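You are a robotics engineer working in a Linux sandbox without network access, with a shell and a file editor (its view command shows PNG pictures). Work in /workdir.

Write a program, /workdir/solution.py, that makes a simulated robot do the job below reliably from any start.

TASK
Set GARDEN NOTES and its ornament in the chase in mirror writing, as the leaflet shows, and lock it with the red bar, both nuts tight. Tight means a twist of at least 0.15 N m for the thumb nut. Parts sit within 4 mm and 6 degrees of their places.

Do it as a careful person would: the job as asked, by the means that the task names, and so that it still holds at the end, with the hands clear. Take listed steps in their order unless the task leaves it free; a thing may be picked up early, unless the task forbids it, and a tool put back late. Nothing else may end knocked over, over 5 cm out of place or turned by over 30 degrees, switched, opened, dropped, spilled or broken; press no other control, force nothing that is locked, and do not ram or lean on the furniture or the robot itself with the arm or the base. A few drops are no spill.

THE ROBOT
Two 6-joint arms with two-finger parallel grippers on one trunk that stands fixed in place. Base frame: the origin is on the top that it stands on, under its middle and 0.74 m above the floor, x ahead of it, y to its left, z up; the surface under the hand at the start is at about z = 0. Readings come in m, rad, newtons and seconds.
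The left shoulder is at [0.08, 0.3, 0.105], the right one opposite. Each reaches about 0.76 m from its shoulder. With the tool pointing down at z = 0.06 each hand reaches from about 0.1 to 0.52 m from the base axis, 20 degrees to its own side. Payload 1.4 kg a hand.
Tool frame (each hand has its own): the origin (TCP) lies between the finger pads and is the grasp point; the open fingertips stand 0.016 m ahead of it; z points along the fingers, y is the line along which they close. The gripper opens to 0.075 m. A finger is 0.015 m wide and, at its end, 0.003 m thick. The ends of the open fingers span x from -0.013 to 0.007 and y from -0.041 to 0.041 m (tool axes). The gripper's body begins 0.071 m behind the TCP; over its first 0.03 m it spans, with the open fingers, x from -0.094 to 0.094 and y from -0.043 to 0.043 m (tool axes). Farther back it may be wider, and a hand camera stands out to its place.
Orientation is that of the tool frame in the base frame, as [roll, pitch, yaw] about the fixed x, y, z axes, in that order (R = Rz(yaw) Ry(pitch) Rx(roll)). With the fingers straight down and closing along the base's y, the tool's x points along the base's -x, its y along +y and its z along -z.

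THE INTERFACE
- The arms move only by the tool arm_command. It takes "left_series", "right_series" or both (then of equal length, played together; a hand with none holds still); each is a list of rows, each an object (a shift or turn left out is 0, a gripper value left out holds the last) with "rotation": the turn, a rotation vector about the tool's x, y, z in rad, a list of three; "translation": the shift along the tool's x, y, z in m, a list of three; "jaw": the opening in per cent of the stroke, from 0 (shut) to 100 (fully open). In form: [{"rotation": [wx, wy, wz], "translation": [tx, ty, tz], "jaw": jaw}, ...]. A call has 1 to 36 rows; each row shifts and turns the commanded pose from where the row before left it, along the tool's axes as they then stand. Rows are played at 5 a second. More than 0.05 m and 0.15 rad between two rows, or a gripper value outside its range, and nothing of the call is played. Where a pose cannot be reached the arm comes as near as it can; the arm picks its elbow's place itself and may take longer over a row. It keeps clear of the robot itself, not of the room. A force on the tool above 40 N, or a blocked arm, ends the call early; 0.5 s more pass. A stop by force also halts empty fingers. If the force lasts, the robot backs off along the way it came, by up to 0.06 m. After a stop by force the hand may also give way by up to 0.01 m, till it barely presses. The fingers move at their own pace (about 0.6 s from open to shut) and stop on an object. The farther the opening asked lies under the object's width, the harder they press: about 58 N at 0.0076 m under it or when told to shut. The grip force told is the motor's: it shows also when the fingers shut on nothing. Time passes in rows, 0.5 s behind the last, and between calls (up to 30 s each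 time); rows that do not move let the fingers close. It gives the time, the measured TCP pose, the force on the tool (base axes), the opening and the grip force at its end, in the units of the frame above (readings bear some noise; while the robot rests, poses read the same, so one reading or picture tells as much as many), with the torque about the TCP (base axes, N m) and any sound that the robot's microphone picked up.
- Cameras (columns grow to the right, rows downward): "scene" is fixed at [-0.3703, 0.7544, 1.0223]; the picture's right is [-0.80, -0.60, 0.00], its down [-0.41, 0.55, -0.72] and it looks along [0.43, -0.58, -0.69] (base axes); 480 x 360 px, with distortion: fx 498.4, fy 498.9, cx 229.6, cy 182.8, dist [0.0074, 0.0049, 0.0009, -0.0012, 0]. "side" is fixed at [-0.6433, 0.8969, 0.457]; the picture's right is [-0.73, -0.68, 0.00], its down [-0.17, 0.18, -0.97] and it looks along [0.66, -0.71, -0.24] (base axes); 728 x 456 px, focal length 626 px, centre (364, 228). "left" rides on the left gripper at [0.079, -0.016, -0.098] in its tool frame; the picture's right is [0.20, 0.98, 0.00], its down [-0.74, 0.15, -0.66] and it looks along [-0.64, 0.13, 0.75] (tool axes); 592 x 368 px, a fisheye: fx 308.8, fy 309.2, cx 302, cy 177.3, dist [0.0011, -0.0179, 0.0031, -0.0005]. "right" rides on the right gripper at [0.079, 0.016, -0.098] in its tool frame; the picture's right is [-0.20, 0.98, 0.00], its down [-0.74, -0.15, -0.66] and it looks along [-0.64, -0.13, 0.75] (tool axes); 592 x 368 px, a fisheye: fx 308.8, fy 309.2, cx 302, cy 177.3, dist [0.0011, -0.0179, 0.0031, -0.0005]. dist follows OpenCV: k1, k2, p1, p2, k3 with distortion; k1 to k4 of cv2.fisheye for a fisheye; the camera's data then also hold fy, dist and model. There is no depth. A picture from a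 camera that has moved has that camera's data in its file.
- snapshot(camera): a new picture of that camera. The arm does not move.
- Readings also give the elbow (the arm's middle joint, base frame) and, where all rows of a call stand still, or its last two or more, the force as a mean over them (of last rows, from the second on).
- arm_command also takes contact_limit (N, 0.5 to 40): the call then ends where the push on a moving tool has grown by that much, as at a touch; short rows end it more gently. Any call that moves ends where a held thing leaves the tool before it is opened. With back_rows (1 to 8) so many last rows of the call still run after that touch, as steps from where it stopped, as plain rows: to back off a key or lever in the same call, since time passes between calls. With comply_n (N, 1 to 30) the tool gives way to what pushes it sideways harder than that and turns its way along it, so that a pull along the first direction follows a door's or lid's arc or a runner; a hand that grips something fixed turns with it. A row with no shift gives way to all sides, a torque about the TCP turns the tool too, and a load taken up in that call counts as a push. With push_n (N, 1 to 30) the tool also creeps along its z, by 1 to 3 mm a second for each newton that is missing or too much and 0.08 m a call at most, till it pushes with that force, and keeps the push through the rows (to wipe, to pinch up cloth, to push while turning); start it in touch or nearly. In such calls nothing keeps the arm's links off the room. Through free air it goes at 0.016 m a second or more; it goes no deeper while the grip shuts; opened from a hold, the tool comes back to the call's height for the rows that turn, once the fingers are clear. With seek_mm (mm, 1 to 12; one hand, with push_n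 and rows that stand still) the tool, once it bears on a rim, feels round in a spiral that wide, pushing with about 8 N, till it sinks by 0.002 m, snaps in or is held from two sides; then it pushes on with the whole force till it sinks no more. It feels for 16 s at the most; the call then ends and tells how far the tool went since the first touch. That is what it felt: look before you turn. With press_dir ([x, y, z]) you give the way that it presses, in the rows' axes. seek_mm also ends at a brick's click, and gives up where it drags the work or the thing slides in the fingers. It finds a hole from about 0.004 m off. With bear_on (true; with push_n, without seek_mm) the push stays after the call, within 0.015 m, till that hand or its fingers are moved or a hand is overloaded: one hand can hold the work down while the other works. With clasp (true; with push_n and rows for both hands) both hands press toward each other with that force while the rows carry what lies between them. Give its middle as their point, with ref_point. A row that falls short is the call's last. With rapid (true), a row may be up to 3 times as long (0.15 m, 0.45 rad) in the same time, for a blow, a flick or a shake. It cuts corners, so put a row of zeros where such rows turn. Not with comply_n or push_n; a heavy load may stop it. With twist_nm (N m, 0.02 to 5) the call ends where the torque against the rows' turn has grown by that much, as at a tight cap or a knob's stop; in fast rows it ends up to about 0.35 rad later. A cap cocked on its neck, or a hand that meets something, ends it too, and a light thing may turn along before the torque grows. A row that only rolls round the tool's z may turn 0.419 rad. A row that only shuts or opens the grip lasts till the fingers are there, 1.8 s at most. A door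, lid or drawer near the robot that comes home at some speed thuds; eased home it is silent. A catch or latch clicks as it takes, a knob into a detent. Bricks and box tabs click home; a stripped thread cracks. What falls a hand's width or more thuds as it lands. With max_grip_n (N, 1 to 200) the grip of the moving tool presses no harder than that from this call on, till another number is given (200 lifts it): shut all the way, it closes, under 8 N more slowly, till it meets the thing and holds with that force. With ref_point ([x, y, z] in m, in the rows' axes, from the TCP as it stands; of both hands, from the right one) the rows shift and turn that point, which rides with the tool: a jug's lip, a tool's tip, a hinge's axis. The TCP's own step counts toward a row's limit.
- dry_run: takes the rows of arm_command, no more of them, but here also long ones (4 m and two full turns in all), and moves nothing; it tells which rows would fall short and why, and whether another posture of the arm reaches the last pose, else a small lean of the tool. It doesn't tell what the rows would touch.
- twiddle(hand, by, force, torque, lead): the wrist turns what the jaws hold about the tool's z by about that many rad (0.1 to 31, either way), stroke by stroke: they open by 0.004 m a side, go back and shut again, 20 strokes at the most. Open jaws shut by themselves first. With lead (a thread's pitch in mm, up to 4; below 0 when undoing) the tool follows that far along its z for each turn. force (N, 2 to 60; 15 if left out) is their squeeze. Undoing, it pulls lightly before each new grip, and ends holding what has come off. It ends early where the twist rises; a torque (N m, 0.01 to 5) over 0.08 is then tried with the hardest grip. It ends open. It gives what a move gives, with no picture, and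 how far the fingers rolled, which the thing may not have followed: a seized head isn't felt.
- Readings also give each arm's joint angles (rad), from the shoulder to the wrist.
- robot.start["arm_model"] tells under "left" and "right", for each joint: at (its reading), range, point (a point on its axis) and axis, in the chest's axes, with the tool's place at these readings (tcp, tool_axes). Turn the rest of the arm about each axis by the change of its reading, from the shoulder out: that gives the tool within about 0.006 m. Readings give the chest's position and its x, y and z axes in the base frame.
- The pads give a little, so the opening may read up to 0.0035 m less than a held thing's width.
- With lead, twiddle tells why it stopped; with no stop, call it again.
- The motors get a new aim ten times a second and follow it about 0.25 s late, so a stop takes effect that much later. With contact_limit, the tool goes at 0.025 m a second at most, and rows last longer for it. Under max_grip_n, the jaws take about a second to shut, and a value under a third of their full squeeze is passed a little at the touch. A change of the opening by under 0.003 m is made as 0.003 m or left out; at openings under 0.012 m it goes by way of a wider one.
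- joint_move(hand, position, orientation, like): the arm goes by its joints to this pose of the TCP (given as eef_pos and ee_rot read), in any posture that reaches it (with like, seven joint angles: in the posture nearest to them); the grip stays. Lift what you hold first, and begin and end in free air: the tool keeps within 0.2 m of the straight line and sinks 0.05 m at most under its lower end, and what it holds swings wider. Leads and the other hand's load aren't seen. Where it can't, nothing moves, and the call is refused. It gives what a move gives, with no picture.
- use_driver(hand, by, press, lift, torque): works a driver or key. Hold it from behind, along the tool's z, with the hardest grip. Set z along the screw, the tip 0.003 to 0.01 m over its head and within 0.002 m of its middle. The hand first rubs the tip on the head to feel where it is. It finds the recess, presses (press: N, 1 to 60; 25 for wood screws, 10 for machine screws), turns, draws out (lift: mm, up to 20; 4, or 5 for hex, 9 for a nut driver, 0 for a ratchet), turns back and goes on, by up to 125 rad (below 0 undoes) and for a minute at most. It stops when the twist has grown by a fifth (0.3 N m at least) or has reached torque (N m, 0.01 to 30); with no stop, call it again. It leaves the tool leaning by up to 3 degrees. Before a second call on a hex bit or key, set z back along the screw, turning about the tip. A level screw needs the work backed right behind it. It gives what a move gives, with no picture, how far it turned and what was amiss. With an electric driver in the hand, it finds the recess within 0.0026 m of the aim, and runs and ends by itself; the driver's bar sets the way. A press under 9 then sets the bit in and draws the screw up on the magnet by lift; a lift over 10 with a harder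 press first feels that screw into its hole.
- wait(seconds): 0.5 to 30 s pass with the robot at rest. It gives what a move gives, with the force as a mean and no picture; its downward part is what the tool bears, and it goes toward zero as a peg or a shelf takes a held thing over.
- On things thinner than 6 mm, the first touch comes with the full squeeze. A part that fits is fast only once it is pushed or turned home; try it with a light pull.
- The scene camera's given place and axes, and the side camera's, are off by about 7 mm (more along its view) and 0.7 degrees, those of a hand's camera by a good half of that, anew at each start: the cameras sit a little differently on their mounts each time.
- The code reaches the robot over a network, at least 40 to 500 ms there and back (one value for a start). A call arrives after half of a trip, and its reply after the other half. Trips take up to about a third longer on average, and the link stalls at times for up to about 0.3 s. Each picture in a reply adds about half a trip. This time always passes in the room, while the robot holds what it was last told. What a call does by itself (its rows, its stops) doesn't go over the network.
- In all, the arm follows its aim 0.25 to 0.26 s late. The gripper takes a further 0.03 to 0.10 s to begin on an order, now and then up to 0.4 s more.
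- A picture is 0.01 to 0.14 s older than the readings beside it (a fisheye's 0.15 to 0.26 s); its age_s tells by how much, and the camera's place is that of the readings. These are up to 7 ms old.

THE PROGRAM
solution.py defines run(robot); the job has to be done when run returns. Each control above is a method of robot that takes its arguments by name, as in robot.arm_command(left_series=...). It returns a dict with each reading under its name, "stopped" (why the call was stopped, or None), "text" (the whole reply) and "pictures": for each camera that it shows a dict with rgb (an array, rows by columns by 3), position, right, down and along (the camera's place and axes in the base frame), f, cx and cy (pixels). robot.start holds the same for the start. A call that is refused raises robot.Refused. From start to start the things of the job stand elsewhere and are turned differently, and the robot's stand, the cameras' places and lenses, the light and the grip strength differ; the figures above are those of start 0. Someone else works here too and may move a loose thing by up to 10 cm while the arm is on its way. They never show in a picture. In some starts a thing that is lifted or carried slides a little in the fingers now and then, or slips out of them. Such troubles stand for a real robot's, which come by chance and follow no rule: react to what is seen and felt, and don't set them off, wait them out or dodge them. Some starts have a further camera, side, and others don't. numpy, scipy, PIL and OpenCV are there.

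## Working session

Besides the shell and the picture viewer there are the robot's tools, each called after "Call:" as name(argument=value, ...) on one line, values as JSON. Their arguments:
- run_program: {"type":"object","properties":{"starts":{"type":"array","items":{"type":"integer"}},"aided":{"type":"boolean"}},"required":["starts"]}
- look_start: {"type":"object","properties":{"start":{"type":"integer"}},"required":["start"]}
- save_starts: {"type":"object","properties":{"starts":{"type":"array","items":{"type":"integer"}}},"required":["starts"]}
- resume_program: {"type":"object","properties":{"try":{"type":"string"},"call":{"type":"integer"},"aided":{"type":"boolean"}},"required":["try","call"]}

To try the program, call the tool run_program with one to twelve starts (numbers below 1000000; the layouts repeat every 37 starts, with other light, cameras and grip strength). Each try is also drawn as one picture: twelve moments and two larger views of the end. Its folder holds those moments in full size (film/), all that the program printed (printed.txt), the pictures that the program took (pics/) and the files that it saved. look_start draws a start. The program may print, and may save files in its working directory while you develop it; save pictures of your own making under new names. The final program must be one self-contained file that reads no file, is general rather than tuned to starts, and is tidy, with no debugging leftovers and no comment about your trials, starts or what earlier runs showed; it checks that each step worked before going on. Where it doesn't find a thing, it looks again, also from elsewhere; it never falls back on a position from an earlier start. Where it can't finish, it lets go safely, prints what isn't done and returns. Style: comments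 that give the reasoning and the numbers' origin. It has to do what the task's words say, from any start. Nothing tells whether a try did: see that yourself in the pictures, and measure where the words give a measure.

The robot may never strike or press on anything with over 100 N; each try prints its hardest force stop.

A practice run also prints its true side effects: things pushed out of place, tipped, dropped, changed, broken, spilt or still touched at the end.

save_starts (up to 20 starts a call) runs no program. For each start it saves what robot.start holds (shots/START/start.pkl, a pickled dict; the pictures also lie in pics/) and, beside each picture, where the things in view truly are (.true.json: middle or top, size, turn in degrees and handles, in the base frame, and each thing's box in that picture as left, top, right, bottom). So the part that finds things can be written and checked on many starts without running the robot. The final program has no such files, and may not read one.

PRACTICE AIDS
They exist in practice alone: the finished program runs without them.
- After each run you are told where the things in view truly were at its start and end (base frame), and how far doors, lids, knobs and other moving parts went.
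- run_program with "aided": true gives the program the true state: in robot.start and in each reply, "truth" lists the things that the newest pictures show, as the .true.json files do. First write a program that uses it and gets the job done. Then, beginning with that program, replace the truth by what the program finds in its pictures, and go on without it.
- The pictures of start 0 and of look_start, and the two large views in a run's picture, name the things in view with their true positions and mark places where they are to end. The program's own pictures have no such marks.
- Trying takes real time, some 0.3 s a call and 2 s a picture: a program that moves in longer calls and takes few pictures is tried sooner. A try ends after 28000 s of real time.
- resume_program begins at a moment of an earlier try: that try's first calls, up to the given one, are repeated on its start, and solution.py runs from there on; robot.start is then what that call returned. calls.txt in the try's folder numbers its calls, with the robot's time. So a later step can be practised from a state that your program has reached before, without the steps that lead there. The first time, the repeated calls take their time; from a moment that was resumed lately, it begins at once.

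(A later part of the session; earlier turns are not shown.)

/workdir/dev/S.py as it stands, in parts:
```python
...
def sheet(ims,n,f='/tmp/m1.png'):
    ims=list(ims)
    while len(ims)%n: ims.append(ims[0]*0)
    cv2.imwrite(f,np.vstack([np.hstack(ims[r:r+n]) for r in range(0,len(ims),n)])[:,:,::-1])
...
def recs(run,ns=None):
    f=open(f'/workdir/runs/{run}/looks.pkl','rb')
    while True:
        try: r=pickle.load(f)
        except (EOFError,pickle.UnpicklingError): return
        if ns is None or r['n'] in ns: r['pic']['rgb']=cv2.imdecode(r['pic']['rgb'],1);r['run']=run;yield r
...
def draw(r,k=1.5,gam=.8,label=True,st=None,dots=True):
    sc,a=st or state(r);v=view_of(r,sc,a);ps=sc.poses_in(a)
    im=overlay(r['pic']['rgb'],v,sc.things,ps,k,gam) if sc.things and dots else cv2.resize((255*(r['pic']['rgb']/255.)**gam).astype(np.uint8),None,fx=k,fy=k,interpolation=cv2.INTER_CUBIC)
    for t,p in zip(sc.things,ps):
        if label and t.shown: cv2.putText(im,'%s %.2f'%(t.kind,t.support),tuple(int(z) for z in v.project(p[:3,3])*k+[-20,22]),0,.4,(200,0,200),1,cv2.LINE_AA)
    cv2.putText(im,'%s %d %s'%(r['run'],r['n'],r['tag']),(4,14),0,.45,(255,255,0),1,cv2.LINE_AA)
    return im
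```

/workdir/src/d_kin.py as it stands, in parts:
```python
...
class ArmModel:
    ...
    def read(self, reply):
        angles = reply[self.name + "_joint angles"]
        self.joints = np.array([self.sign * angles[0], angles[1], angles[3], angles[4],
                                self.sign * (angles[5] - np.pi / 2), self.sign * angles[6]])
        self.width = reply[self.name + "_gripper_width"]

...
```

Call:
run_program(starts=[185,187,190,193,194,196,197,198,199,200,202,204])

```text
start 185: the program ran to its end; ended at 1594 s after 664 calls; force stops 0; side effects: none; picture: runs/025_start185/film.png
truly, at the start (base frame, m): type chase middle [0.375, -0.03, 0.013], turned -90.0 degrees; spacing stick middle [0.314, 0.156, 0.007], turned 1.0 degrees; letter g block middle [0.253, -0.224, 0.012], turned -4.0 degrees; letter a block middle [0.477, 0.105, 0.012], turned 167.0 degrees; letter r block middle [0.124, -0.184, 0.012], turned 136.0 degrees; letter d block middle [0.185, 0.041, 0.012], turned -117.0 degrees; letter e block middle [0.271, 0.222, 0.012], turned 113.0 degrees; letter n block middle [0.421, -0.417, 0.012], turned -118.0 degrees; spacing stick middle [0.332, 0.347, 0.007], turned 173.0 degrees; letter n block middle [0.118, -0.011, 0.012], turned 47.0 degrees; letter o block middle [0.497, -0.15, 0.012], turned -58.0 degrees; letter t block middle [0.423, 0.239, 0.012], turned -170.0 degrees; letter e block middle [0.397, -0.163, 0.012], turned -150.0 degrees; letter s block middle [0.123, -0.074, 0.012], turned -45.0 degrees; leaf block middle [0.242, -0.083, 0.012], turned 63.0 degrees; spacing stick middle [0.457, -0.273, 0.007], turned -78.0 degrees
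truly, at the end (base frame, m): type chase middle [0.375, -0.03, 0.013], turned -90.0 degrees; spacing stick middle [0.384, -0.029, 0.014], turned -90.0 degrees; letter g block middle [0.412, -0.095, 0.019], turned -90.0 degrees; letter a block middle [0.412, -0.066, 0.019], turned -90.0 degrees; letter r block middle [0.412, -0.039, 0.019], turned -90.0 degrees; letter d block middle [0.412, -0.014, 0.019], turned -90.0 degrees; letter e block middle [0.357, -0.015, 0.019], turned -90.0 degrees; letter n block middle [0.357, -0.093, 0.019], turned 90.0 degrees; spacing stick middle [0.329, -0.029, 0.014], turned 90.0 degrees; letter n block middle [0.412, 0.035, 0.019], turned 90.0 degrees; letter o block middle [0.357, -0.062, 0.019], turned -90.0 degrees; letter t block middle [0.357, -0.036, 0.019], turned -90.0 degrees; letter e block middle [0.412, 0.009, 0.019], turned -90.0 degrees; letter s block middle [0.357, 0.006, 0.019], turned -90.0 degrees; leaf block middle [0.357, 0.034, 0.019], turned -90.0 degrees; spacing stick middle [0.439, -0.03, 0.014], turned 90.0 degrees
[664] The forme is set and locked.

start 187: the program ran to its end; ended at 1709 s after 690 calls; force stops 0; side effects: none; picture: runs/025_start187/film.png
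truly, at the start (base frame, m): type chase middle [0.375, -0.03, 0.013], turned -90.0 degrees; spacing stick middle [0.3, 0.207, 0.007], turned -10.0 degrees; letter g block middle [0.158, -0.052, 0.012], turned -38.0 degrees; letter a block middle [0.494, 0.077, 0.012], turned -114.0 degrees; letter r block middle [0.207, -0.333, 0.012], turned -48.0 degrees; letter d block middle [0.383, 0.108, 0.012], turned 134.0 degrees; letter e block middle [0.454, 0.15, 0.012], turned 2.0 degrees; letter n block middle [0.275, -0.219, 0.012], turned 133.0 degrees; spacing stick middle [0.319, 0.322, 0.007], turned -21.0 degrees; letter n block middle [0.299, 0.144, 0.012], turned -7.0 degrees; letter o block middle [0.233, -0.273, 0.012], turned 85.0 degrees; letter t block middle [0.211, 0.016, 0.012], turned 170.0 degrees; letter e block middle [0.23, -0.155, 0.012], turned -121.0 degrees; letter s block middle [0.472, -0.165, 0.012], turned 5.0 degrees; leaf block middle [0.426, 0.234, 0.012], turned -103.0 degrees; spacing stick middle [0.364, -0.26, 0.007], turned 87.0 degrees
truly, at the end (base frame, m): type chase middle [0.373, -0.028, 0.013], turned -91.0 degrees; spacing stick middle [0.383, -0.028, 0.014], turned -91.0 degrees; letter g block middle [0.409, -0.095, 0.019], turned -91.0 degrees; letter a block middle [0.41, -0.066, 0.019], turned -91.0 degrees; letter r block middle [0.41, -0.038, 0.019], turned -91.0 degrees; letter d block middle [0.411, -0.013, 0.019], turned -91.0 degrees; letter e block middle [0.356, -0.013, 0.019], turned -91.0 degrees; letter n block middle [0.354, -0.092, 0.019], turned -91.0 degrees; spacing stick middle [0.327, -0.028, 0.014], turned -91.0 degrees; letter n block middle [0.412, 0.036, 0.019], turned -91.0 degrees;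 letter o block middle [0.355, -0.061, 0.019], turned 89.0 degrees; letter t block middle [0.355, -0.035, 0.019], turned -91.0 degrees; letter e block middle [0.412, 0.01, 0.019], turned -91.0 degrees; letter s block middle [0.356, 0.008, 0.019], turned -91.0 degrees; leaf block middle [0.356, 0.036, 0.019], turned -91.0 degrees; spacing stick middle [0.438, -0.03, 0.014], turned -91.0 degrees
[41] stick: the stick does not lie as it seemed to
[672] nut: the left hand stays 9 mm short
[690] The forme is set and locked.

start 190: the program ran to its end; ended at 1570 s after 639 calls; force stops 0; side effects: none; picture: runs/025_start190/film.png
truly, at the start (base frame, m): type chase middle [0.358, -0.045, 0.013], turned -102.0 degrees; spacing stick middle [0.398, 0.149, 0.007], turned -170.0 degrees; letter g block middle [0.487, -0.248, 0.012], turned 169.0 degrees; letter a block middle [0.496, 0.023, 0.012], turned -160.0 degrees; letter r block middle [0.188, -0.112, 0.012], turned -95.0 degrees; letter d block middle [0.35, 0.294, 0.012], turned 56.0 degrees; letter e block middle [0.398, 0.376, 0.012], turned 148.0 degrees; letter n block middle [0.43, -0.247, 0.012], turned -117.0 degrees; spacing stick middle [0.534, 0.304, 0.007], turned -4.0 degrees; letter n block middle [0.245, 0.113, 0.012], turned 45.0 degrees; letter o block middle [0.286, -0.21, 0.012], turned -89.0 degrees; letter t block middle [0.145, 0.118, 0.012], turned -102.0 degrees; letter e block middle [0.364, -0.26, 0.012], turned -96.0 degrees; letter s block middle [0.438, -0.194, 0.012], turned 105.0 degrees; leaf block middle [0.074, 0.106, 0.012], turned 144.0 degrees; spacing stick middle [0.35, -0.347, 0.007], turned 180.0 degrees
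truly, at the end (base frame, m): type chase middle [0.358, -0.045, 0.013], turned -102.0 degrees; spacing stick middle [0.368, -0.047, 0.014], turned 78.0 degrees; letter g block middle [0.381, -0.117, 0.019], turned -102.0 degrees; letter a block middle [0.387, -0.089, 0.019], turned -102.0 degrees; letter r block middle [0.392, -0.062, 0.019], turned -102.0 degrees; letter d block middle [0.398, -0.037, 0.019], turned -102.0 degrees; letter e block middle [0.344, -0.027, 0.019], turned -102.0 degrees; letter n block middle [0.327, -0.103, 0.019], turned -102.0 degrees; spacing stick middle [0.313, -0.036, 0.014], turned -102.0 degrees; letter n block middle [0.408, 0.011, 0.019], turned -102.0 degrees; letter o block middle [0.334, -0.074, 0.019], turned 78.0 degrees; letter t block middle [0.339, -0.048, 0.019], turned -102.0 degrees; letter e block middle [0.402, -0.015, 0.019], turned -102.0 degrees; letter s block middle [0.348, -0.007, 0.019], turned -102.0 degrees; leaf block middle [0.354, 0.021, 0.019], turned -102.0 degrees; spacing stick middle [0.421, -0.058, 0.014], turned -102.0 degrees
[231] stick: the stick does not lie as it seemed to
[639] The forme is set and locked.

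start 193: the program ran to its end; ended at 1804 s after 632 calls; force stops 0; side effects: none; picture: runs/025_start193/film.png
truly, at the start (base frame, m): type chase middle [0.358, -0.101, 0.013], turned -86.0 degrees; spacing stick middle [0.411, 0.147, 0.007], turned -14.0 degrees; letter g block middle [0.177, -0.386, 0.012], turned -54.0 degrees; letter a block middle [0.352, 0.058, 0.012], turned -32.0 degrees; letter r block middle [0.228, -0.017, 0.012], turned 160.0 degrees; letter d block middle [0.142, -0.051, 0.012], turned -58.0 degrees; letter e block middle [0.351, 0.267, 0.012], turned -162.0 degrees; letter n block middle [0.179, -0.231, 0.012], turned -36.0 degrees; spacing stick middle [0.36, 0.21, 0.007], turned 0.0 degrees; letter n block middle [0.29, 0.269, 0.012], turned 165.0 degrees; letter o block middle [0.428, -0.381, 0.012], turned -5.0 degrees; letter t block middle [0.553, 0.217, 0.012], turned 29.0 degrees; letter e block middle [0.201, -0.153, 0.012], turned -149.0 degrees; letter s block middle [0.331, -0.309, 0.012], turned -40.0 degrees; leaf block middle [0.438, -0.284, 0.012], turned -55.0 degrees; spacing stick middle [0.32, -0.438, 0.007], turned -134.0 degrees
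truly, at the end (base frame, m): type chase middle [0.357, -0.101, 0.013], turned -86.0 degrees; spacing stick middle [0.312, -0.104, 0.014], turned -86.0 degrees; letter g block middle [0.399, -0.164, 0.019], turned -86.0 degrees; letter a block middle [0.397, -0.135, 0.019], turned -86.0 degrees; letter r block middle [0.395, -0.108, 0.019], turned -86.0 degrees; letter d block middle [0.394, -0.082, 0.019], turned -86.0 degrees; letter e block middle [0.339, -0.087, 0.019], turned -86.0 degrees; letter n block middle [0.391, -0.034, 0.019], turned 94.0 degrees; spacing stick middle [0.367, -0.1, 0.014], turned -86.0 degrees; letter n block middle [0.344, -0.165, 0.019], turned 94.0 degrees; letter o block middle [0.342, -0.135, 0.019], turned 94.0 degrees; letter t block middle [0.34, -0.109, 0.019], turned -86.0 degrees; letter e block middle [0.392, -0.06, 0.019], turned -86.0 degrees; letter s block middle [0.338, -0.067, 0.019], turned -86.0 degrees; leaf block middle [0.336, -0.039, 0.019], turned -86.0 degrees; spacing stick middle [0.422, -0.097, 0.014], turned -86.0 degrees
[47] stick: the stick does not lie as it seemed to
[632] The forme is set and locked.

start 194: the program ran to its end; ended at 1448 s after 596 calls; force stops 0; side effects: none; picture: runs/025_start194/film.png
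truly, at the start (base frame, m): type chase middle [0.375, -0.03, 0.013], turned -90.0 degrees; spacing stick middle [0.364, 0.255, 0.007], turned 5.0 degrees; letter g block middle [0.269, -0.178, 0.012], turned 93.0 degrees; letter a block middle [0.317, 0.137, 0.012], turned 3.0 degrees; letter r block middle [0.253, -0.083, 0.012], turned 164.0 degrees; letter d block middle [0.262, 0.164, 0.012], turned 70.0 degrees; letter e block middle [0.196, 0.13, 0.012], turned 23.0 degrees; letter n block middle [0.36, -0.315, 0.012], turned -168.0 degrees; spacing stick middle [0.353, 0.351, 0.007], turned -19.0 degrees; letter n block middle [0.455, 0.191, 0.012], turned 27.0 degrees; letter o block middle [0.336, -0.23, 0.012], turned -112.0 degrees; letter t block middle [0.391, 0.201, 0.012], turned 19.0 degrees; letter e block middle [0.154, -0.104, 0.012], turned -5.0 degrees; letter s block middle [0.166, -0.189, 0.012], turned 149.0 degrees; leaf block middle [0.202, 0.218, 0.012], turned -81.0 degrees; spacing stick middle [0.342, -0.383, 0.007], turned -173.0 degrees
truly, at the end (base frame, m): type chase middle [0.374, -0.03, 0.013], turned -90.0 degrees; spacing stick middle [0.439, -0.03, 0.014], turned -90.0 degrees; letter g block middle [0.412, -0.095, 0.019], turned -90.0 degrees; letter a block middle [0.412, -0.066, 0.019], turned -90.0 degrees; letter r block middle [0.412, -0.039, 0.019], turned -90.0 degrees; letter d block middle [0.412, -0.014, 0.019], turned -90.0 degrees; letter e block middle [0.412, 0.009, 0.019], turned -90.0 degrees; letter n block middle [0.357, -0.093, 0.019], turned -90.0 degrees; spacing stick middle [0.384, -0.03, 0.014], turned -90.0 degrees; letter n block middle [0.412, 0.035, 0.019], turned -90.0 degrees; letter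 o block middle [0.357, -0.063, 0.019], turned -90.0 degrees; letter t block middle [0.357, -0.037, 0.019], turned -90.0 degrees; letter e block middle [0.357, -0.015, 0.019], turned -90.0 degrees; letter s block middle [0.357, 0.006, 0.019], turned -90.0 degrees; leaf block middle [0.357, 0.034, 0.019], turned -90.0 degrees; spacing stick middle [0.329, -0.03, 0.014], turned -90.0 degrees
[115] D: the D does not lie as it seemed to
[596] The forme is set and locked.

start 196: the program ran to its end; ended at 4437 s after 1603 calls; force stops 0; side effects: none; picture: runs/025_start196/film.png
truly, at the start (base frame, m): type chase middle [0.37, -0.034, 0.013], turned -91.0 degrees; spacing stick middle [0.311, 0.255, 0.007], turned 178.0 degrees; letter g block middle [0.123, -0.001, 0.012], turned -163.0 degrees; letter a block middle [0.485, 0.134, 0.012], turned 87.0 degrees; letter r block middle [0.257, -0.277, 0.012], turned -27.0 degrees; letter d block middle [0.428, 0.143, 0.012], turned -52.0 degrees; letter e block middle [0.499, 0.071, 0.012], turned 74.0 degrees; letter n block middle [0.371, -0.381, 0.012], turned 1.0 degrees; spacing stick middle [0.498, 0.319, 0.007], turned 179.0 degrees; letter n block middle [0.318, 0.1, 0.012], turned -38.0 degrees; letter o block middle [0.38, -0.238, 0.012], turned 176.0 degrees; letter t block middle [0.355, 0.17, 0.012], turned -33.0 degrees; letter e block middle [0.519, -0.29, 0.012], turned 94.0 degrees; letter s block middle [0.259, -0.199, 0.012], turned -29.0 degrees; leaf block middle [0.191, 0.162, 0.012], turned 59.0 degrees; spacing stick middle [0.271, -0.333, 0.007], turned 4.0 degrees
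truly, at the end (base frame, m): type chase middle [0.37, -0.034, 0.013], turned -91.0 degrees; spacing stick middle [0.38, -0.034, 0.014], turned 89.0 degrees; letter g block middle [0.406, -0.1, 0.019], turned -91.0 degrees; letter a block middle [0.407, -0.071, 0.019], turned -91.0 degrees; letter r block middle [0.407, -0.044, 0.019], turned -91.0 degrees; letter d block middle [0.408, -0.019, 0.019], turned -91.0 degrees; letter e block middle [0.353, -0.019, 0.019], turned -91.0 degrees; letter n block middle [0.351, -0.097, 0.019], turned -91.0 degrees; spacing stick middle [0.325, -0.032, 0.014], turned 89.0 degrees; letter n block middle [0.409, 0.03, 0.019], turned -91.0 degrees; letter o block middle [0.352, -0.066, 0.019], turned -91.0 degrees; letter t block middle [0.352, -0.04, 0.019], turned -91.0 degrees; letter e block middle [0.408, 0.004, 0.019], turned -91.0 degrees; letter s block middle [0.353, 0.002, 0.019], turned -91.0 degrees; leaf block middle [0.354, 0.03, 0.019], turned -91.0 degrees; spacing stick middle [0.435, -0.035, 0.014], turned 89.0 degrees
[501] nut: the nut is not seen on its stud
[735] nut: no nut is to be found
[840] nut: no nut is to be found
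[945] nut: no nut is to be found
[1043] nut: no nut is to be found
[1137] nut: no nut is to be found
[1228] nut: no nut is to be found
[1316] nut: no nut is to be found
[1412] nut: no nut is to be found
[1508] nut: no nut is to be found
[1602] nut: no nut is to be found
[1602] Stopped: the nut could not be set.
[1603] Not done: nut

start 197: the program ran to its end; ended at 4357 s after 1549 calls; force stops 0; side effects: none; picture: runs/025_start197/film.png
truly, at the start (base frame, m): type chase middle [0.372, -0.02, 0.013], turned 92.0 degrees; spacing stick middle [0.375, 0.336, 0.007], turned -166.0 degrees; letter g block middle [0.367, -0.362, 0.012], turned -125.0 degrees; letter a block middle [0.385, 0.126, 0.012], turned -79.0 degrees; letter r block middle [0.436, -0.375, 0.012], turned -164.0 degrees; letter d block middle [0.477, 0.129, 0.012], turned -173.0 degrees; letter e block middle [0.21, 0.25, 0.012], turned -162.0 degrees; letter n block middle [0.253, -0.331, 0.012], turned 68.0 degrees; spacing stick middle [0.313, 0.199, 0.007], turned 100.0 degrees; letter n block middle [0.55, 0.248, 0.012], turned -62.0 degrees; letter o block middle [0.522, -0.312, 0.012], turned 107.0 degrees; letter t block middle [0.227, 0.087, 0.012], turned -76.0 degrees; letter e block middle [0.224, -0.098, 0.012], turned -40.0 degrees; letter s block middle [0.473, -0.205, 0.012], turned 4.0 degrees; leaf block middle [0.387, 0.196, 0.012], turned 18.0 degrees; spacing stick middle [0.321, -0.179, 0.007], turned 163.0 degrees
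truly, at the end (base frame, m): type chase middle [0.372, -0.02, 0.013], turned 92.0 degrees; spacing stick middle [0.418, -0.02, 0.014], turned 92.0 degrees; letter g block middle [0.333, 0.044, 0.019], turned 92.0 degrees; letter a block middle [0.334, 0.015, 0.019], turned 92.0 degrees; letter r block middle [0.335, -0.012, 0.019], turned 92.0 degrees; letter d block middle [0.336, -0.038, 0.019], turned 92.0 degrees; letter e block middle [0.39, -0.034, 0.019], turned 92.0 degrees; letter n block middle [0.337, -0.086, 0.019], turned 92.0 degrees; spacing stick middle [0.363, -0.021, 0.014], turned 92.0 degrees; letter n block middle [0.388, 0.043, 0.019], turned -88.0 degrees; letter o block middle [0.389, 0.013, 0.019], turned -88.0 degrees; letter t block middle [0.39, -0.013, 0.019], turned 92.0 degrees; letter e block middle [0.336, -0.061, 0.019], turned 92.0 degrees; letter s block middle [0.391, -0.055, 0.019], turned 92.0 degrees; leaf block middle [0.392, -0.083, 0.019], turned 92.0 degrees; spacing stick middle [0.307, -0.022, 0.014], turned -88.0 degrees
[47] stick: the stick does not lie as it seemed to
[492] nut: the nut is not seen on its stud
[499] nut: the nut is not seen on its stud
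[737] nut: no nut is to be found
[841] nut: no nut is to be found
[949] nut: no nut is to be found
[1044] nut: no nut is to be found
[1132] nut: no nut is to be found
[1212] nut: no nut is to be found
[1294] nut: no nut is to be found
[1376] nut: no nut is to be found
[1460] nut: no nut is to be found
[1548] nut: no nut is to be found
[1548] Stopped: the nut could not be set.
[1549] Not done: nut

start 198: the program ran to its end; ended at 3966 s after 1528 calls; force stops 0; side effects: none; picture: runs/025_start198/film.png
truly, at the start (base frame, m): type chase middle [0.356, -0.033, 0.013], turned -90.0 degrees; spacing stick middle [0.234, 0.354, 0.007], turned -121.0 degrees; letter g block middle [0.488, -0.05, 0.012], turned 174.0 degrees; letter a block middle [0.433, 0.125, 0.012], turned 32.0 degrees; letter r block middle [0.219, -0.387, 0.012], turned 71.0 degrees; letter d block middle [0.421, 0.225, 0.012], turned -28.0 degrees; letter e block middle [0.4, 0.31, 0.012], turned -101.0 degrees; letter n block middle [0.394, -0.262, 0.012], turned -94.0 degrees; spacing stick middle [0.15, 0.037, 0.007], turned -92.0 degrees; letter n block middle [0.255, 0.18, 0.012], turned 25.0 degrees; letter o block middle [0.291, 0.113, 0.012], turned 49.0 degrees; letter t block middle [0.444, -0.169, 0.012], turned 172.0 degrees; letter e block middle [0.195, -0.029, 0.012], turned -21.0 degrees; letter s block middle [0.127, -0.134, 0.012], turned -146.0 degrees; leaf block middle [0.379, -0.199, 0.012], turned 137.0 degrees; spacing stick middle [0.393, -0.337, 0.007], turned -3.0 degrees
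truly, at the end (base frame, m): type chase middle [0.356, -0.033, 0.013], turned -90.0 degrees; spacing stick middle [0.311, -0.033, 0.014], turned 90.0 degrees; letter g block middle [0.394, -0.099, 0.019], turned -90.0 degrees; letter a block middle [0.394, -0.07, 0.019], turned -90.0 degrees; letter r block middle [0.393, -0.042, 0.019], turned -90.0 degrees; letter d block middle [0.393, -0.017, 0.019], turned -90.0 degrees; letter e block middle [0.338, -0.019, 0.019], turned -90.0 degrees; letter n block middle [0.339, -0.098, 0.019], turned 90.0 degrees; spacing stick middle [0.421, -0.033, 0.014], turned -90.0 degrees; letter n block middle [0.393, 0.032, 0.019], turned -90.0 degrees; letter o block middle [0.338, -0.066, 0.019], turned -90.0 degrees; letter t block middle [0.338, -0.04, 0.019], turned -90.0 degrees; letter e block middle [0.393, 0.006, 0.019], turned -90.0 degrees; letter s block middle [0.338, 0.002, 0.019], turned -90.0 degrees; leaf block middle [0.338, 0.03, 0.019], turned -90.0 degrees; spacing stick middle [0.366, -0.032, 0.014], turned 90.0 degrees
[129] R: the R does not lie as it seemed to
[145] R: the R has slipped
[451] nut: the nut is not seen on its stud
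[458] nut: the nut is not seen on its stud
[513] nut: the right hand stays 8 mm short
[678] nut: the nut is not seen on its stud
[792] nut: no nut is to be found
[892] nut: no nut is to be found
[984] nut: no nut is to be found
[1079] nut: no nut is to be found
[1172] nut: no nut is to be found
[1264] nut: no nut is to be found
[1351] nut: no nut is to be found
[1441] nut: no nut is to be found
[1527] nut: no nut is to be found
[1527] Stopped: the nut could not be set.
[1528] Not done: nut

start 199: the program ran to its end; ended at 1609 s after 694 calls; force stops 0; side effects: none; picture: runs/025_start199/film.png
truly, at the start (base frame, m): type chase middle [0.392, 0.006, 0.013], turned -83.0 degrees; spacing stick middle [0.45, 0.233, 0.007], turned -159.0 degrees; letter g block middle [0.121, -0.164, 0.012], turned 81.0 degrees; letter a block middle [0.255, 0.086, 0.012], turned -132.0 degrees; letter r block middle [0.176, -0.178, 0.012], turned 167.0 degrees; letter d block middle [0.302, 0.339, 0.012], turned 111.0 degrees; letter e block middle [0.342, -0.16, 0.012], turned 1.0 degrees; letter n block middle [0.342, -0.358, 0.012], turned 10.0 degrees; spacing stick middle [0.149, 0.169, 0.007], turned -115.0 degrees; letter n block middle [0.315, 0.248, 0.012], turned 108.0 degrees; letter o block middle [0.53, -0.382, 0.012], turned 85.0 degrees; letter t block middle [0.331, 0.147, 0.012], turned 64.0 degrees; letter e block middle [0.308, -0.234, 0.012], turned -104.0 degrees; letter s block middle [0.41, -0.139, 0.012], turned -95.0 degrees; leaf block middle [0.409, -0.2, 0.012], turned 101.0 degrees; spacing stick middle [0.328, -0.278, 0.007], turned 2.0 degrees
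truly, at the end (base frame, m): type chase middle [0.392, 0.006, 0.013], turned -83.0 degrees; spacing stick middle [0.402, 0.008, 0.014], turned 97.0 degrees; letter g block middle [0.437, -0.055, 0.019], turned -83.0 degrees; letter a block middle [0.433, -0.026, 0.019], turned -83.0 degrees; letter r block middle [0.43, 0.001, 0.019], turned -83.0 degrees; letter d block middle [0.427, 0.027, 0.019], turned -83.0 degrees; letter e block middle [0.373, 0.019, 0.019], turned -83.0 degrees; letter n block middle [0.382, -0.059, 0.019], turned 97.0 degrees; spacing stick middle [0.347, 0.002, 0.014], turned -83.0 degrees; letter n block middle [0.421, 0.075, 0.019], turned 97.0 degrees; letter o block middle [0.378, -0.028, 0.019], turned 97.0 degrees; letter t block middle [0.375, -0.003, 0.019], turned -83.0 degrees; letter e block middle [0.424, 0.049, 0.019], turned -83.0 degrees; letter s block middle [0.37, 0.039, 0.019], turned -83.0 degrees; leaf block middle [0.367, 0.067, 0.019], turned -83.0 degrees; spacing stick middle [0.456, 0.014, 0.014], turned -83.0 degrees
[469] bar: the bar does not go onto the studs
[586] nut: the nut does not lie as it seemed to
[600] nut: the nut has slipped
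[694] The forme is set and locked.

start 200: the program ran to its end; ended at 1324 s after 558 calls; force stops 0; side effects: none; picture: runs/025_start200/film.png
truly, at the start (base frame, m): type chase middle [0.412, -0.113, 0.013], turned -96.0 degrees; spacing stick middle [0.279, 0.244, 0.007], turned -167.0 degrees; letter g block middle [0.384, -0.357, 0.012], turned 173.0 degrees; letter a block middle [0.248, 0.021, 0.012], turned 11.0 degrees; letter r block middle [0.176, -0.006, 0.012], turned 120.0 degrees; letter d block middle [0.251, 0.101, 0.012], turned -180.0 degrees; letter e block middle [0.281, -0.107, 0.012], turned -43.0 degrees; letter n block middle [0.379, -0.258, 0.012], turned -73.0 degrees; spacing stick middle [0.355, 0.181, 0.007], turned 3.0 degrees; letter n block middle [0.181, 0.061, 0.012], turned -105.0 degrees; letter o block middle [0.445, 0.03, 0.012], turned -180.0 degrees; letter t block middle [0.272, -0.046, 0.012], turned 56.0 degrees; letter e block middle [0.213, -0.094, 0.012], turned -95.0 degrees; letter s block middle [0.16, -0.184, 0.012], turned 55.0 degrees; leaf block middle [0.358, 0.063, 0.012], turned -157.0 degrees; spacing stick middle [0.462, -0.336, 0.007], turned 95.0 degrees
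truly, at the end (base frame, m): type chase middle [0.412, -0.113, 0.013], turned -96.0 degrees; spacing stick middle [0.422, -0.114, 0.014], turned 84.0 degrees; letter g block middle [0.442, -0.182, 0.019], turned -96.0 degrees; letter a block middle [0.445, -0.153, 0.019], turned -96.0 degrees; letter r block middle [0.448, -0.126, 0.019], turned -96.0 degrees; letter d block middle [0.451, -0.101, 0.019], turned -96.0 degrees; letter e block middle [0.454, -0.078, 0.019], turned -96.0 degrees; letter n block middle [0.388, -0.174, 0.019], turned -96.0 degrees; spacing stick middle [0.367, -0.107, 0.014], turned -96.0 degrees; letter n block middle [0.457, -0.053, 0.019], turned -96.0 degrees; letter o block middle [0.391, -0.144, 0.019], turned -96.0 degrees; letter t block middle [0.394, -0.118, 0.019], turned -96.0 degrees; letter e block middle [0.396, -0.097, 0.019], turned -96.0 degrees; letter s block middle [0.399, -0.076, 0.019], turned -96.0 degrees; leaf block middle [0.402, -0.048, 0.019], turned -96.0 degrees; spacing stick middle [0.477, -0.121, 0.014], turned -96.0 degrees
[558] The forme is set and locked.

start 202: the program ran to its end; ended at 1685 s after 673 calls; force stops 0; side effects: none; picture: runs/025_start202/film.png
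truly, at the start (base frame, m): type chase middle [0.375, -0.03, 0.013], turned -90.0 degrees; spacing stick middle [0.446, 0.251, 0.007], turned 33.0 degrees; letter g block middle [0.491, -0.06, 0.012], turned -80.0 degrees; letter a block middle [0.472, 0.124, 0.012], turned -172.0 degrees; letter r block middle [0.308, -0.241, 0.012], turned -156.0 degrees; letter d block middle [0.247, -0.178, 0.012], turned 110.0 degrees; letter e block middle [0.314, 0.3, 0.012], turned -67.0 degrees; letter n block middle [0.313, -0.169, 0.012], turned 126.0 degrees; spacing stick middle [0.186, 0.198, 0.007], turned -37.0 degrees; letter n block middle [0.145, -0.097, 0.012], turned -74.0 degrees; letter o block middle [0.246, -0.31, 0.012], turned -92.0 degrees; letter t block middle [0.329, 0.215, 0.012], turned -20.0 degrees; letter e block middle [0.476, -0.295, 0.012], turned -88.0 degrees; letter s block middle [0.497, -0.204, 0.012], turned 106.0 degrees; leaf block middle [0.421, -0.184, 0.012], turned -10.0 degrees; spacing stick middle [0.353, -0.365, 0.007], turned -54.0 degrees
truly, at the end (base frame, m): type chase middle [0.375, -0.03, 0.013], turned -90.0 degrees; spacing stick middle [0.44, -0.029, 0.014], turned -90.0 degrees; letter g block middle [0.412, -0.096, 0.019], turned -90.0 degrees; letter a block middle [0.412, -0.066, 0.019], turned -90.0 degrees; letter r block middle [0.412, -0.039, 0.019], turned -90.0 degrees; letter d block middle [0.412, -0.014, 0.019], turned -90.0 degrees; letter e block middle [0.412, 0.009, 0.019], turned -90.0 degrees; letter n block middle [0.357, -0.093, 0.019], turned -90.0 degrees; spacing stick middle [0.329, -0.029, 0.014], turned -90.0 degrees; letter n block middle [0.412, 0.035, 0.019], turned -90.0 degrees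; letter o block middle [0.357, -0.062, 0.019], turned -90.0 degrees; letter t block middle [0.357, -0.036, 0.019], turned -90.0 degrees; letter e block middle [0.357, -0.015, 0.019], turned -90.0 degrees; letter s block middle [0.357, 0.006, 0.019], turned -90.0 degrees; leaf block middle [0.357, 0.034, 0.019], turned -90.0 degrees; spacing stick middle [0.385, -0.03, 0.014], turned 90.0 degrees
[102] E: the E has slipped
[356] T: the T has slipped
[425] N: the N lies 4 mm off its place
[673] The forme is set and locked.

start 204: the program ran to its end; ended at 1053 s after 486 calls; force stops 0; side effects: none; picture: runs/025_start204/film.png
truly, at the start (base frame, m): type chase middle [0.375, -0.13, 0.013], turned -90.0 degrees; spacing stick middle [0.5, 0.165, 0.007], turned -21.0 degrees; letter g block middle [0.438, -0.308, 0.012], turned 65.0 degrees; letter a block middle [0.208, -0.121, 0.012], turned -41.0 degrees; letter r block middle [0.498, -0.108, 0.012], turned 170.0 degrees; letter d block middle [0.481, 0.053, 0.012], turned 164.0 degrees; letter e block middle [0.34, 0.047, 0.012], turned 53.0 degrees; letter n block middle [0.231, -0.206, 0.012], turned 93.0 degrees; spacing stick middle [0.227, 0.206, 0.007], turned -163.0 degrees; letter n block middle [0.27, 0.108, 0.012], turned 59.0 degrees; letter o block middle [0.187, -0.059, 0.012], turned -146.0 degrees; letter t block middle [0.389, 0.042, 0.012], turned -175.0 degrees; letter e block middle [0.256, 0.007, 0.012], turned 101.0 degrees; letter s block middle [0.203, -0.411, 0.012], turned 76.0 degrees; leaf block middle [0.352, -0.329, 0.012], turned 72.0 degrees; spacing stick middle [0.272, -0.327, 0.007], turned -76.0 degrees
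truly, at the end (base frame, m): type chase middle [0.375, -0.13, 0.013], turned -90.0 degrees; spacing stick middle [0.251, -0.139, 0.007], turned -90.0 degrees; letter g block middle [0.412, -0.197, 0.019], turned -90.0 degrees; letter a block middle [0.412, -0.168, 0.019], turned -90.0 degrees; letter r block middle [0.412, -0.141, 0.019], turned -90.0 degrees; letter d block middle [0.412, -0.116, 0.019], turned -90.0 degrees; letter e block middle [0.34, 0.047, 0.012], turned 53.0 degrees; letter n block middle [0.412, -0.065, 0.019], turned 90.0 degrees; spacing stick middle [0.212, 0.083, 0.007], turned 90.0 degrees; letter n block middle [0.27, 0.108, 0.012], turned 59.0 degrees; letter o block middle [0.187, -0.059, 0.012], turned -146.0 degrees; letter t block middle [0.389, 0.042, 0.012], turned -175.0 degrees; letter e block middle [0.399, -0.091, 0.019], turned -91.0 degrees; letter s block middle [0.203, -0.411, 0.012], turned 76.0 degrees; leaf block middle [0.352, -0.329, 0.012], turned 72.0 degrees; spacing stick middle [0.44, -0.13, 0.014], turned 90.0 degrees
[227] stick: something is in the way, 8 mm too high
[255] stick: something is in the way, 9 mm too high
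[277] stick: something is in the way, 8 mm too high
[299] stick: something is in the way, 7 mm too high
[323] stick: something is in the way, 8 mm too high
[365] stick: something is in the way, 8 mm too high
[389] stick: something is in the way, 9 mm too high
[425] stick: something is in the way, 12 mm too high
[453] stick: something is in the way, 8 mm too high
[478] stick: something is in the way, 5 mm too high
[478] Stopped: the stick could not be set.
[486] Not done: stick, leaf, S, E, T, O, N, stick, bar, nut, nut
```

```bash
cd /workdir; grep -B22 -A8 -m1 "^!! nut: the nut is not seen" runs/025_start196/log.txt | grep -v reset_aim | cut -c1-170; echo; grep -B14 -A16 -m1 "^!! nut: the nut is not seen" runs/025_start197/log.txt | grep -v reset_aim| cut -c1-170
```

```text
===== 16 nut call 481 t 1094 real 1212 moves 917 pics 116 n 84 cpu 97
TAKE nut right 0 0  cost 3.0 [ 433.8 -203.9] 
482 1103 r take.take.travel   lag [ 2  2 -1 -3 -7 -7] F [-2 -1  0] M-0.02 w33.8 
483 1106 r take.take.shake   lag [ 0 -2 -3  4 -4 -2] F [-1  0  0] M0.01 w33.8 
484 LOOK r take.take.confirm 19 chase:59/0.91 S:12/0.40 E:35/0.53   
485 1108 r take.take.lower   lag [ -1   3  -5   1 -11 -11] F [-2  0  1] M-0.01 w33.8 
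486 1111 r take.settle.shake   lag [-3  3 -3  6 -4 -1] F [1 0 0] M-0.02 w33.8 
487 1112 r fetch.take.take   lag [-5  3 -6  6 -4 -1] F [2 0 2] M0.00 w21.7 
488 1114 r take.take.rise   lag [  1   0 -17  17   0  -1] F [ 0  0 -2] M0.04 w21.7 
489 1118 r start_nut.carry.travel  H[   0.6   -3.1   31.7    0.    -0.7 -100.7] lag [ -6  -5  -7   5   3 -18] F [2 2 0] M-0.03 w21.7 
490 1121 r hover.settle.shake  H[   2.    -2.7   10.4    0.    -0.7 -100. ] lag [-3  1 -9  1  3 -4] F [ 2  2 -1] M-0.01 w21.7 
491 1123 r hover.settle.shake  H[   1.2   -0.5   11.    -0.1   -0.3 -100.2] lag [ 0  1 -9  4  4 -3] F [1 3 0] M-0.06 w21.7 
492 LOOK r start_nut.hover.follow 19 chase:37/0.81 nut*:29/0.91 held[-0.1  0.1  0.3  0.  -0.2  0. ]  
493 1126 r hover.settle.shake  H[  0.4  -0.1  11.2  -0.   -0.3 -99.8] lag [ 0 -1 -6  2  4  3] F [1 2 0] M0.02 w21.7 
494 1129 r hover.settle.shake  H[  0.2   0.5  13.3   0.1  -0.2 -99.9] lag [ 1 -2  3 -6  2  2] F [-1  0 -1] M0.02 w21.7 
495 1132 r hover.settle.shake  H[  -0.3   -0.1   11.5    0.    -0.  -100. ] lag [-1 -3 -2  1  2  0] F [ 0 -1  0] M-0.01 w21.7 
496 1134 r set_nut.start_nut.shake  H[ -0.5   0.    7.   -0.    0.1 -99.9] lag [-1  0 -2  2  1  2] F [0 0 0] M0.00 w21.7 
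497 1141 r set_nut.screw.twist  T[-0.9 -3.5 31.5] lag [-2  6 -2 -5 16 17] F [0 1 6] M0.02 w21.7 
498 1143 r set_nut.screw  T[-0.7 -3.3 31.6] lag [ 0  6 -2 -6 19 14] F [-1 -1  0] M0.04 w33.8 
499 1150 r set_nut.screw  T[ 2.3 -1.8 28. ] lag [  0  -4  -1  -7   7 -29] F [2 2 1] M0.00 w33.8 
500 1152 r grasp.settle.shake  T[-1.1  0.  29.9] lag [ 0  1  1  1  5 -1] F [1 0 0] M0.00 w33.8 
501 LOOK r set_nut.screw.grasp 18 chase:33/0.83  LOST nut 
!! nut: the nut is not seen on its stud
502 1155 r free_hand.rise  T[-0.8 -0.3 54.9] lag [ 0 -8 -2  0  2  0] F [ 0  2 -1] M0.00 w33.8 
503 1162 r glance.travel.park   lag [-7 -3  5  3  7 12] F [1 0 0] M0.05 w33.8 
505 1166 l survey.glance.travel   lag [-1  1  5 -1 -5  2] F [-2  2 -1] M0.03 w0.0 
506 LOOK l survey.glance 18 chase:104/0.91   wall-440
507 1171 l survey.glance.travel   lag [-2 -4  8 -2 -4  7] F [ 0 -1  1] M0.03 w0.0 
508 LOOK l survey.glance 18 chase:77/0.75   wall-440
509 1176 l survey.glance.travel   lag [ 2 -2 -6  3 -2  5] F [ 0 -1  1] M0.00 w0.0 

479 1235 r take.settle.shake   lag [-2  1 -3 -1  4  1] F [1 1 0] M0.00 w34.1 
480 1238 r take.settle.shake   lag [ 1 -1  3 -3  4  2] F [0 0 1] M-0.03 w34.1 
481 1239 r fetch.take.take   lag [-2 -1  3 -3  2  2] F [0 0 0] M0.04 w21.3 
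482 1241 r take.take.rise   lag [-1 -3 -3  5  2  1] F [ 0  0 -2] M-0.01 w21.3 
483 1249 r start_nut.carry.travel  H[ 0.4 -1.1 37.8 -0.5  0.3 49.5] lag [ -2   4   4   1  -3 -10] F [-4 -2 -1] M-0.02 w21.3 
484 1252 r hover.settle.shake  H[-1.1  1.2 10.4  0.4  0.4 49.9] lag [-2 -2 -4 -2 -3 -3] F [3 2 0] M0.02 w21.3 
485 LOOK r start_nut.hover.follow 19 chase:66/0.93 nut*:20/0.94 held[ 0.  -0.   0.2  0.  -0.  -0. ]  
486 1256 r hover.settle.shake  H[ 0.  -0.2 12.9 -0.1  0.1 50. ] lag [-1  1 -1  0 -2 -2] F [2 1 1] M-0.01 w21.3 
487 1259 r set_nut.start_nut.shake  H[ 0.5 -0.3  7.7 -0.1  0.  50.1] lag [-2  1  2 -2 -1  0] F [ 1  0 -1] M0.01 w21.3 
488 1266 r set_nut.screw.twist  T[ 3.2 -1.5 31.6] lag [-1  6 -3 11 -1 12] F [3 2 5] M0.04 w21.3 
489 1267 r set_nut.screw  T[ 2.6 -0.7 31.6] lag [ 0  6 -3  6  1  9] F [-2 -2  0] M0.05 w34.3 
490 1274 r set_nut.screw  T[-2.  -2.  29.3] lag [ -1  -4   0   5  -1 -35] F [3 1 0] M-0.03 w34.3 
491 1277 r grasp.settle.shake  T[-1.6 -1.9 31. ] lag [-1  0  4 -5 -1 -2] F [-1  1  0] M-0.01 w34.3 
492 LOOK r set_nut.screw.grasp 19 chase:69/0.93 nut:28/0.34   
!! nut: the nut is not seen on its stud
493 1280 r free_hand.rise  T[-2.8 -3.9 57.3] lag [ 1 -1 -1  4 -1 -1] F [ 0 -1 -2] M0.00 w34.3 
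494 1282 r set_nut.screw.travel  T[-2.7 -1.4 55.3] lag [  1  -2   6 -10  -3  -4] F [0 1 0] M0.03 w34.3 
495 LOOK r set_nut.screw 18 chase:71/0.97  LOST nut 
496 1286 r screw.settle.shake  T[-2.8 -1.6 44.4] lag [ 1  0 -2 -3 -2 -1] F [3 1 0] M-0.02 w34.3 
497 1288 r set_nut.screw.lower  T[-1.7 -2.  31.1] lag [  1   3   6 -13  -3  -1] F [0 0 0] M0.03 w34.3 
498 1291 r grasp.settle.shake  T[-1.5 -0.6 28.5] lag [-2  0 -6  0 -2 -1] F [-1  0 -1] M0.01 w34.3 
499 LOOK r set_nut.screw.grasp 18 chase:68/0.92   
!! nut: the nut is not seen on its stud
500 1294 r free_hand.rise  T[-1.1 -3.1 56.8] lag [  1   1 -10  11  -1  -1] F [1 0 0] M0.01 w34.3 
501 1298 r survey.glance.travel   lag [ 5 -6  9  2 13 16] F [2 1 2] M0.01 w0.0 
502 LOOK r survey.glance 18 chase:55/0.96   wall-440
503 1304 r survey.glance.travel   lag [ 1  6 -3 -2  9  8] F [ 1 -1  1] M0.02 w0.0 
504 LOOK r survey.glance 18 chase:64/0.90   wall-440
505 1310 r survey.glance.travel   lag [ -2  -2   5  -9 -11   1] F [1 1 1] M0.01 w0.0 
506 LOOK r survey.glance 18 chase:95/0.96   wall-441
507 1318 r glance.travel.park   lag [ 7 -1  4  5 15 32] F [0 1 0] M0.04 w0.0 
```

```bash
cd /workdir; grep -n "DONE\|^!!\|TAKE\|LOST" runs/025_start198/log.txt | sed -n '/DONE 15/,$p' | cut -c1-170 | head -30;  grep -n "DONE\|^!!\|TAKE\|LOST" runs/025_start196/log.txt | sed -n '/DONE 15/,$p' | cut -c1-170 | head -12;  grep -n "DONE\|^!!\|TAKE\|LOST" runs/025_start197/log.txt | sed -n '/DONE 15/,$p' | cut -c1-170 | head -12; grep "DONE\|^!!\|TAKE\|LOST" runs/025_start204/log.txt | head -24 | cut -c1-150
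```

```text
483:DONE 15 bar [ 0.2  0.7  0.   0.  -0.1 -0.1] 147/0.64
485:TAKE nut left 0 0  cost 3.0 [165.3 -86.8] 
506:!! nut: the nut is not seen on its stud
509:454 LOOK l set_nut.screw 18 chase:58/0.89 bar:73/0.50  LOST nut 
514:!! nut: the nut is not seen on its stud
554:TAKE nut right 0 -16  cost 7.2 [ 535.2 -328. ] 
571:!! nut: the right hand stays 8 mm short
614:TAKE nut right 0 0  cost 4.9 [217.8  -1.6] 
685:DONE 16 nut [-0.2 -0.6 -0.3  0.   0.   0. ] 32/0.86
711:TAKE nut right 0 0  cost 2.9 [286.1  81.2] 
740:678 LOOK r set_nut.screw.grasp 18 chase:32/0.76  LOST nut 
741:!! nut: the nut is not seen on its stud
806:743 LOOK r find.survey.glance 18 chase:81/0.95 stick:40/0.23  LOST nut wall-449
856:!! nut: no nut is to be found
957:!! nut: no nut is to be found
1050:!! nut: no nut is to be found
1113:1047 LOOK r find.survey.glance 18 chase:126/0.95 bar:127/0.49  LOST nut wall-449
1146:!! nut: no nut is to be found
1240:!! nut: no nut is to be found
1333:!! nut: no nut is to be found
1402:1333 LOOK l find.survey.glance 18 chase:91/0.89  LOST E wall-450
1421:!! nut: no nut is to be found
1512:!! nut: no nut is to be found
1598:1527 LOOK l find.survey.glance 18 chase:95/0.91  LOST T wall-450
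1599:!! nut: no nut is to be found
1600:!! Stopped: the nut could not be set.
1602:!! Not done: nut
533:DONE 15 bar [ 0.3  0.8  0.   0.  -0.  -0. ] 147/0.68
535:TAKE nut right 0 0  cost 3.0 [ 433.8 -203.9] 
555:501 LOOK r set_nut.screw.grasp 18 chase:33/0.83  LOST nut 
556:!! nut: the nut is not seen on its stud
598:TAKE nut left 0 -24  cost 8.4 [489.5 -21.4] spot[380. 100.]
614:TAKE nut left 0 0  cost 3.0 [378.1  99.4] 
685:DONE 16 nut [ 0.2 -0.5 -0.2 -0.  -0.   0. ] 30/0.84
795:!! nut: no nut is to be found
886:826 LOOK r find.survey.glance 18 chase:103/0.87 bar:123/0.52  LOST T wall-443
901:!! nut: no nut is to be found
1007:!! nut: no nut is to be found
1105:1043 LOOK r find.survey.glance 18 chase:104/0.90  LOST leaf wall-443
528:DONE 15 bar [-0.1 -0.4 -0.   0.   0.1 -0.2] 76/0.82
530:TAKE nut right 0 -8  cost 4.7 [233.    1.3] 
550:!! nut: the nut is not seen on its stud
553:495 LOOK r set_nut.screw 18 chase:71/0.97  LOST nut 
558:!! nut: the nut is not seen on its stud
596:TAKE nut left 0 0  cost 8.6 [481.5 187. ] spot[280. 100.]
611:TAKE nut right 0 -8  cost 5.0 [279.1 100.6] 
691:DONE 16 nut [-0.1 -0.6  0.2  0.   0.   0. ] 40/0.90
801:!! nut: no nut is to be found
906:!! nut: no nut is to be found
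1015:!! nut: no nut is to be found
1111:!! nut: no nut is to be found
TAKE stick right 0 0  cost 1.1 [ 275.1 -328.3] 
DONE 0 stick [-0.4  0.  -0.  -0.   0.   0. ] 90/0.98
TAKE N right 2 -8  cost 0.6 [ 236.2 -207.3] 
DONE 1 N [-0.2 -1.1  0.1  0.   0.1  0.2] 112/0.79
TAKE E right 0 8  cost 1.5 [261.5   5.5] 
DONE 2 E [ 0.  -0.9  0.   0.   0.  -0.2] 93/0.92
TAKE D right 0 32  cost 4.5 [486.7  51.7] 
DONE 3 D [-0.4  0.2  0.1 -0.  -0.   0.2] 129/0.86
TAKE R right 2 -24  cost 1.7 [ 503.6 -109.1] 
DONE 4 R [-0.1 -0.4  0.1  0.   0.  -0.1] 100/0.83
TAKE A right 2 0  cost 0.2 [ 213.6 -122.1] 
DONE 5 A [ 0.3 -1.   0.1  0.   0.  -0.3] 99/0.77
TAKE G right 2 8  cost 0.4 [ 444. -309.] 
DONE 6 G [ 0.5 -0.8  0.1  0.  -0.  -0.2] 146/0.88
TAKE stick left 0 -32  cost 5.9 [506.4 164.1] 
!! stick: something is in the way, 8 mm too high
TAKE stick right 2 0  cost 3.0 [ 258.7 -139.1] 
!! stick: something is in the way, 9 mm too high
TAKE stick right 0 8  cost 4.5 [ 258.8 -121.8] 
!! stick: something is in the way, 8 mm too high
TAKE stick right 2 -8  cost 6.2 [ 258.1 -122.2] 
!! stick: something is in the way, 7 mm too high
TAKE stick right 0 0  cost 7.6 [ 257.9 -142.5] 
!! stick: something is in the way, 8 mm too high
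```

```bash
cd /workdir; cat > /tmp/v.py <<'E'
exec(open('/workdir/dev/S.py').read())
ims=[]
for a in sys.argv[2:]:
    run,ns=a.split(':');ns=[int(x) for x in ns.split(',')]
    for r in recs('025_start'+run if '_' not in run else run,ns): ims.append(draw(r,1.1,dots=not os.environ.get('RAW')))
sheet(ims,int(sys.argv[1]))
E
python3 /tmp/v.py 3 196:492,501,506 197:485,492,495
```

```text
(no output)
```

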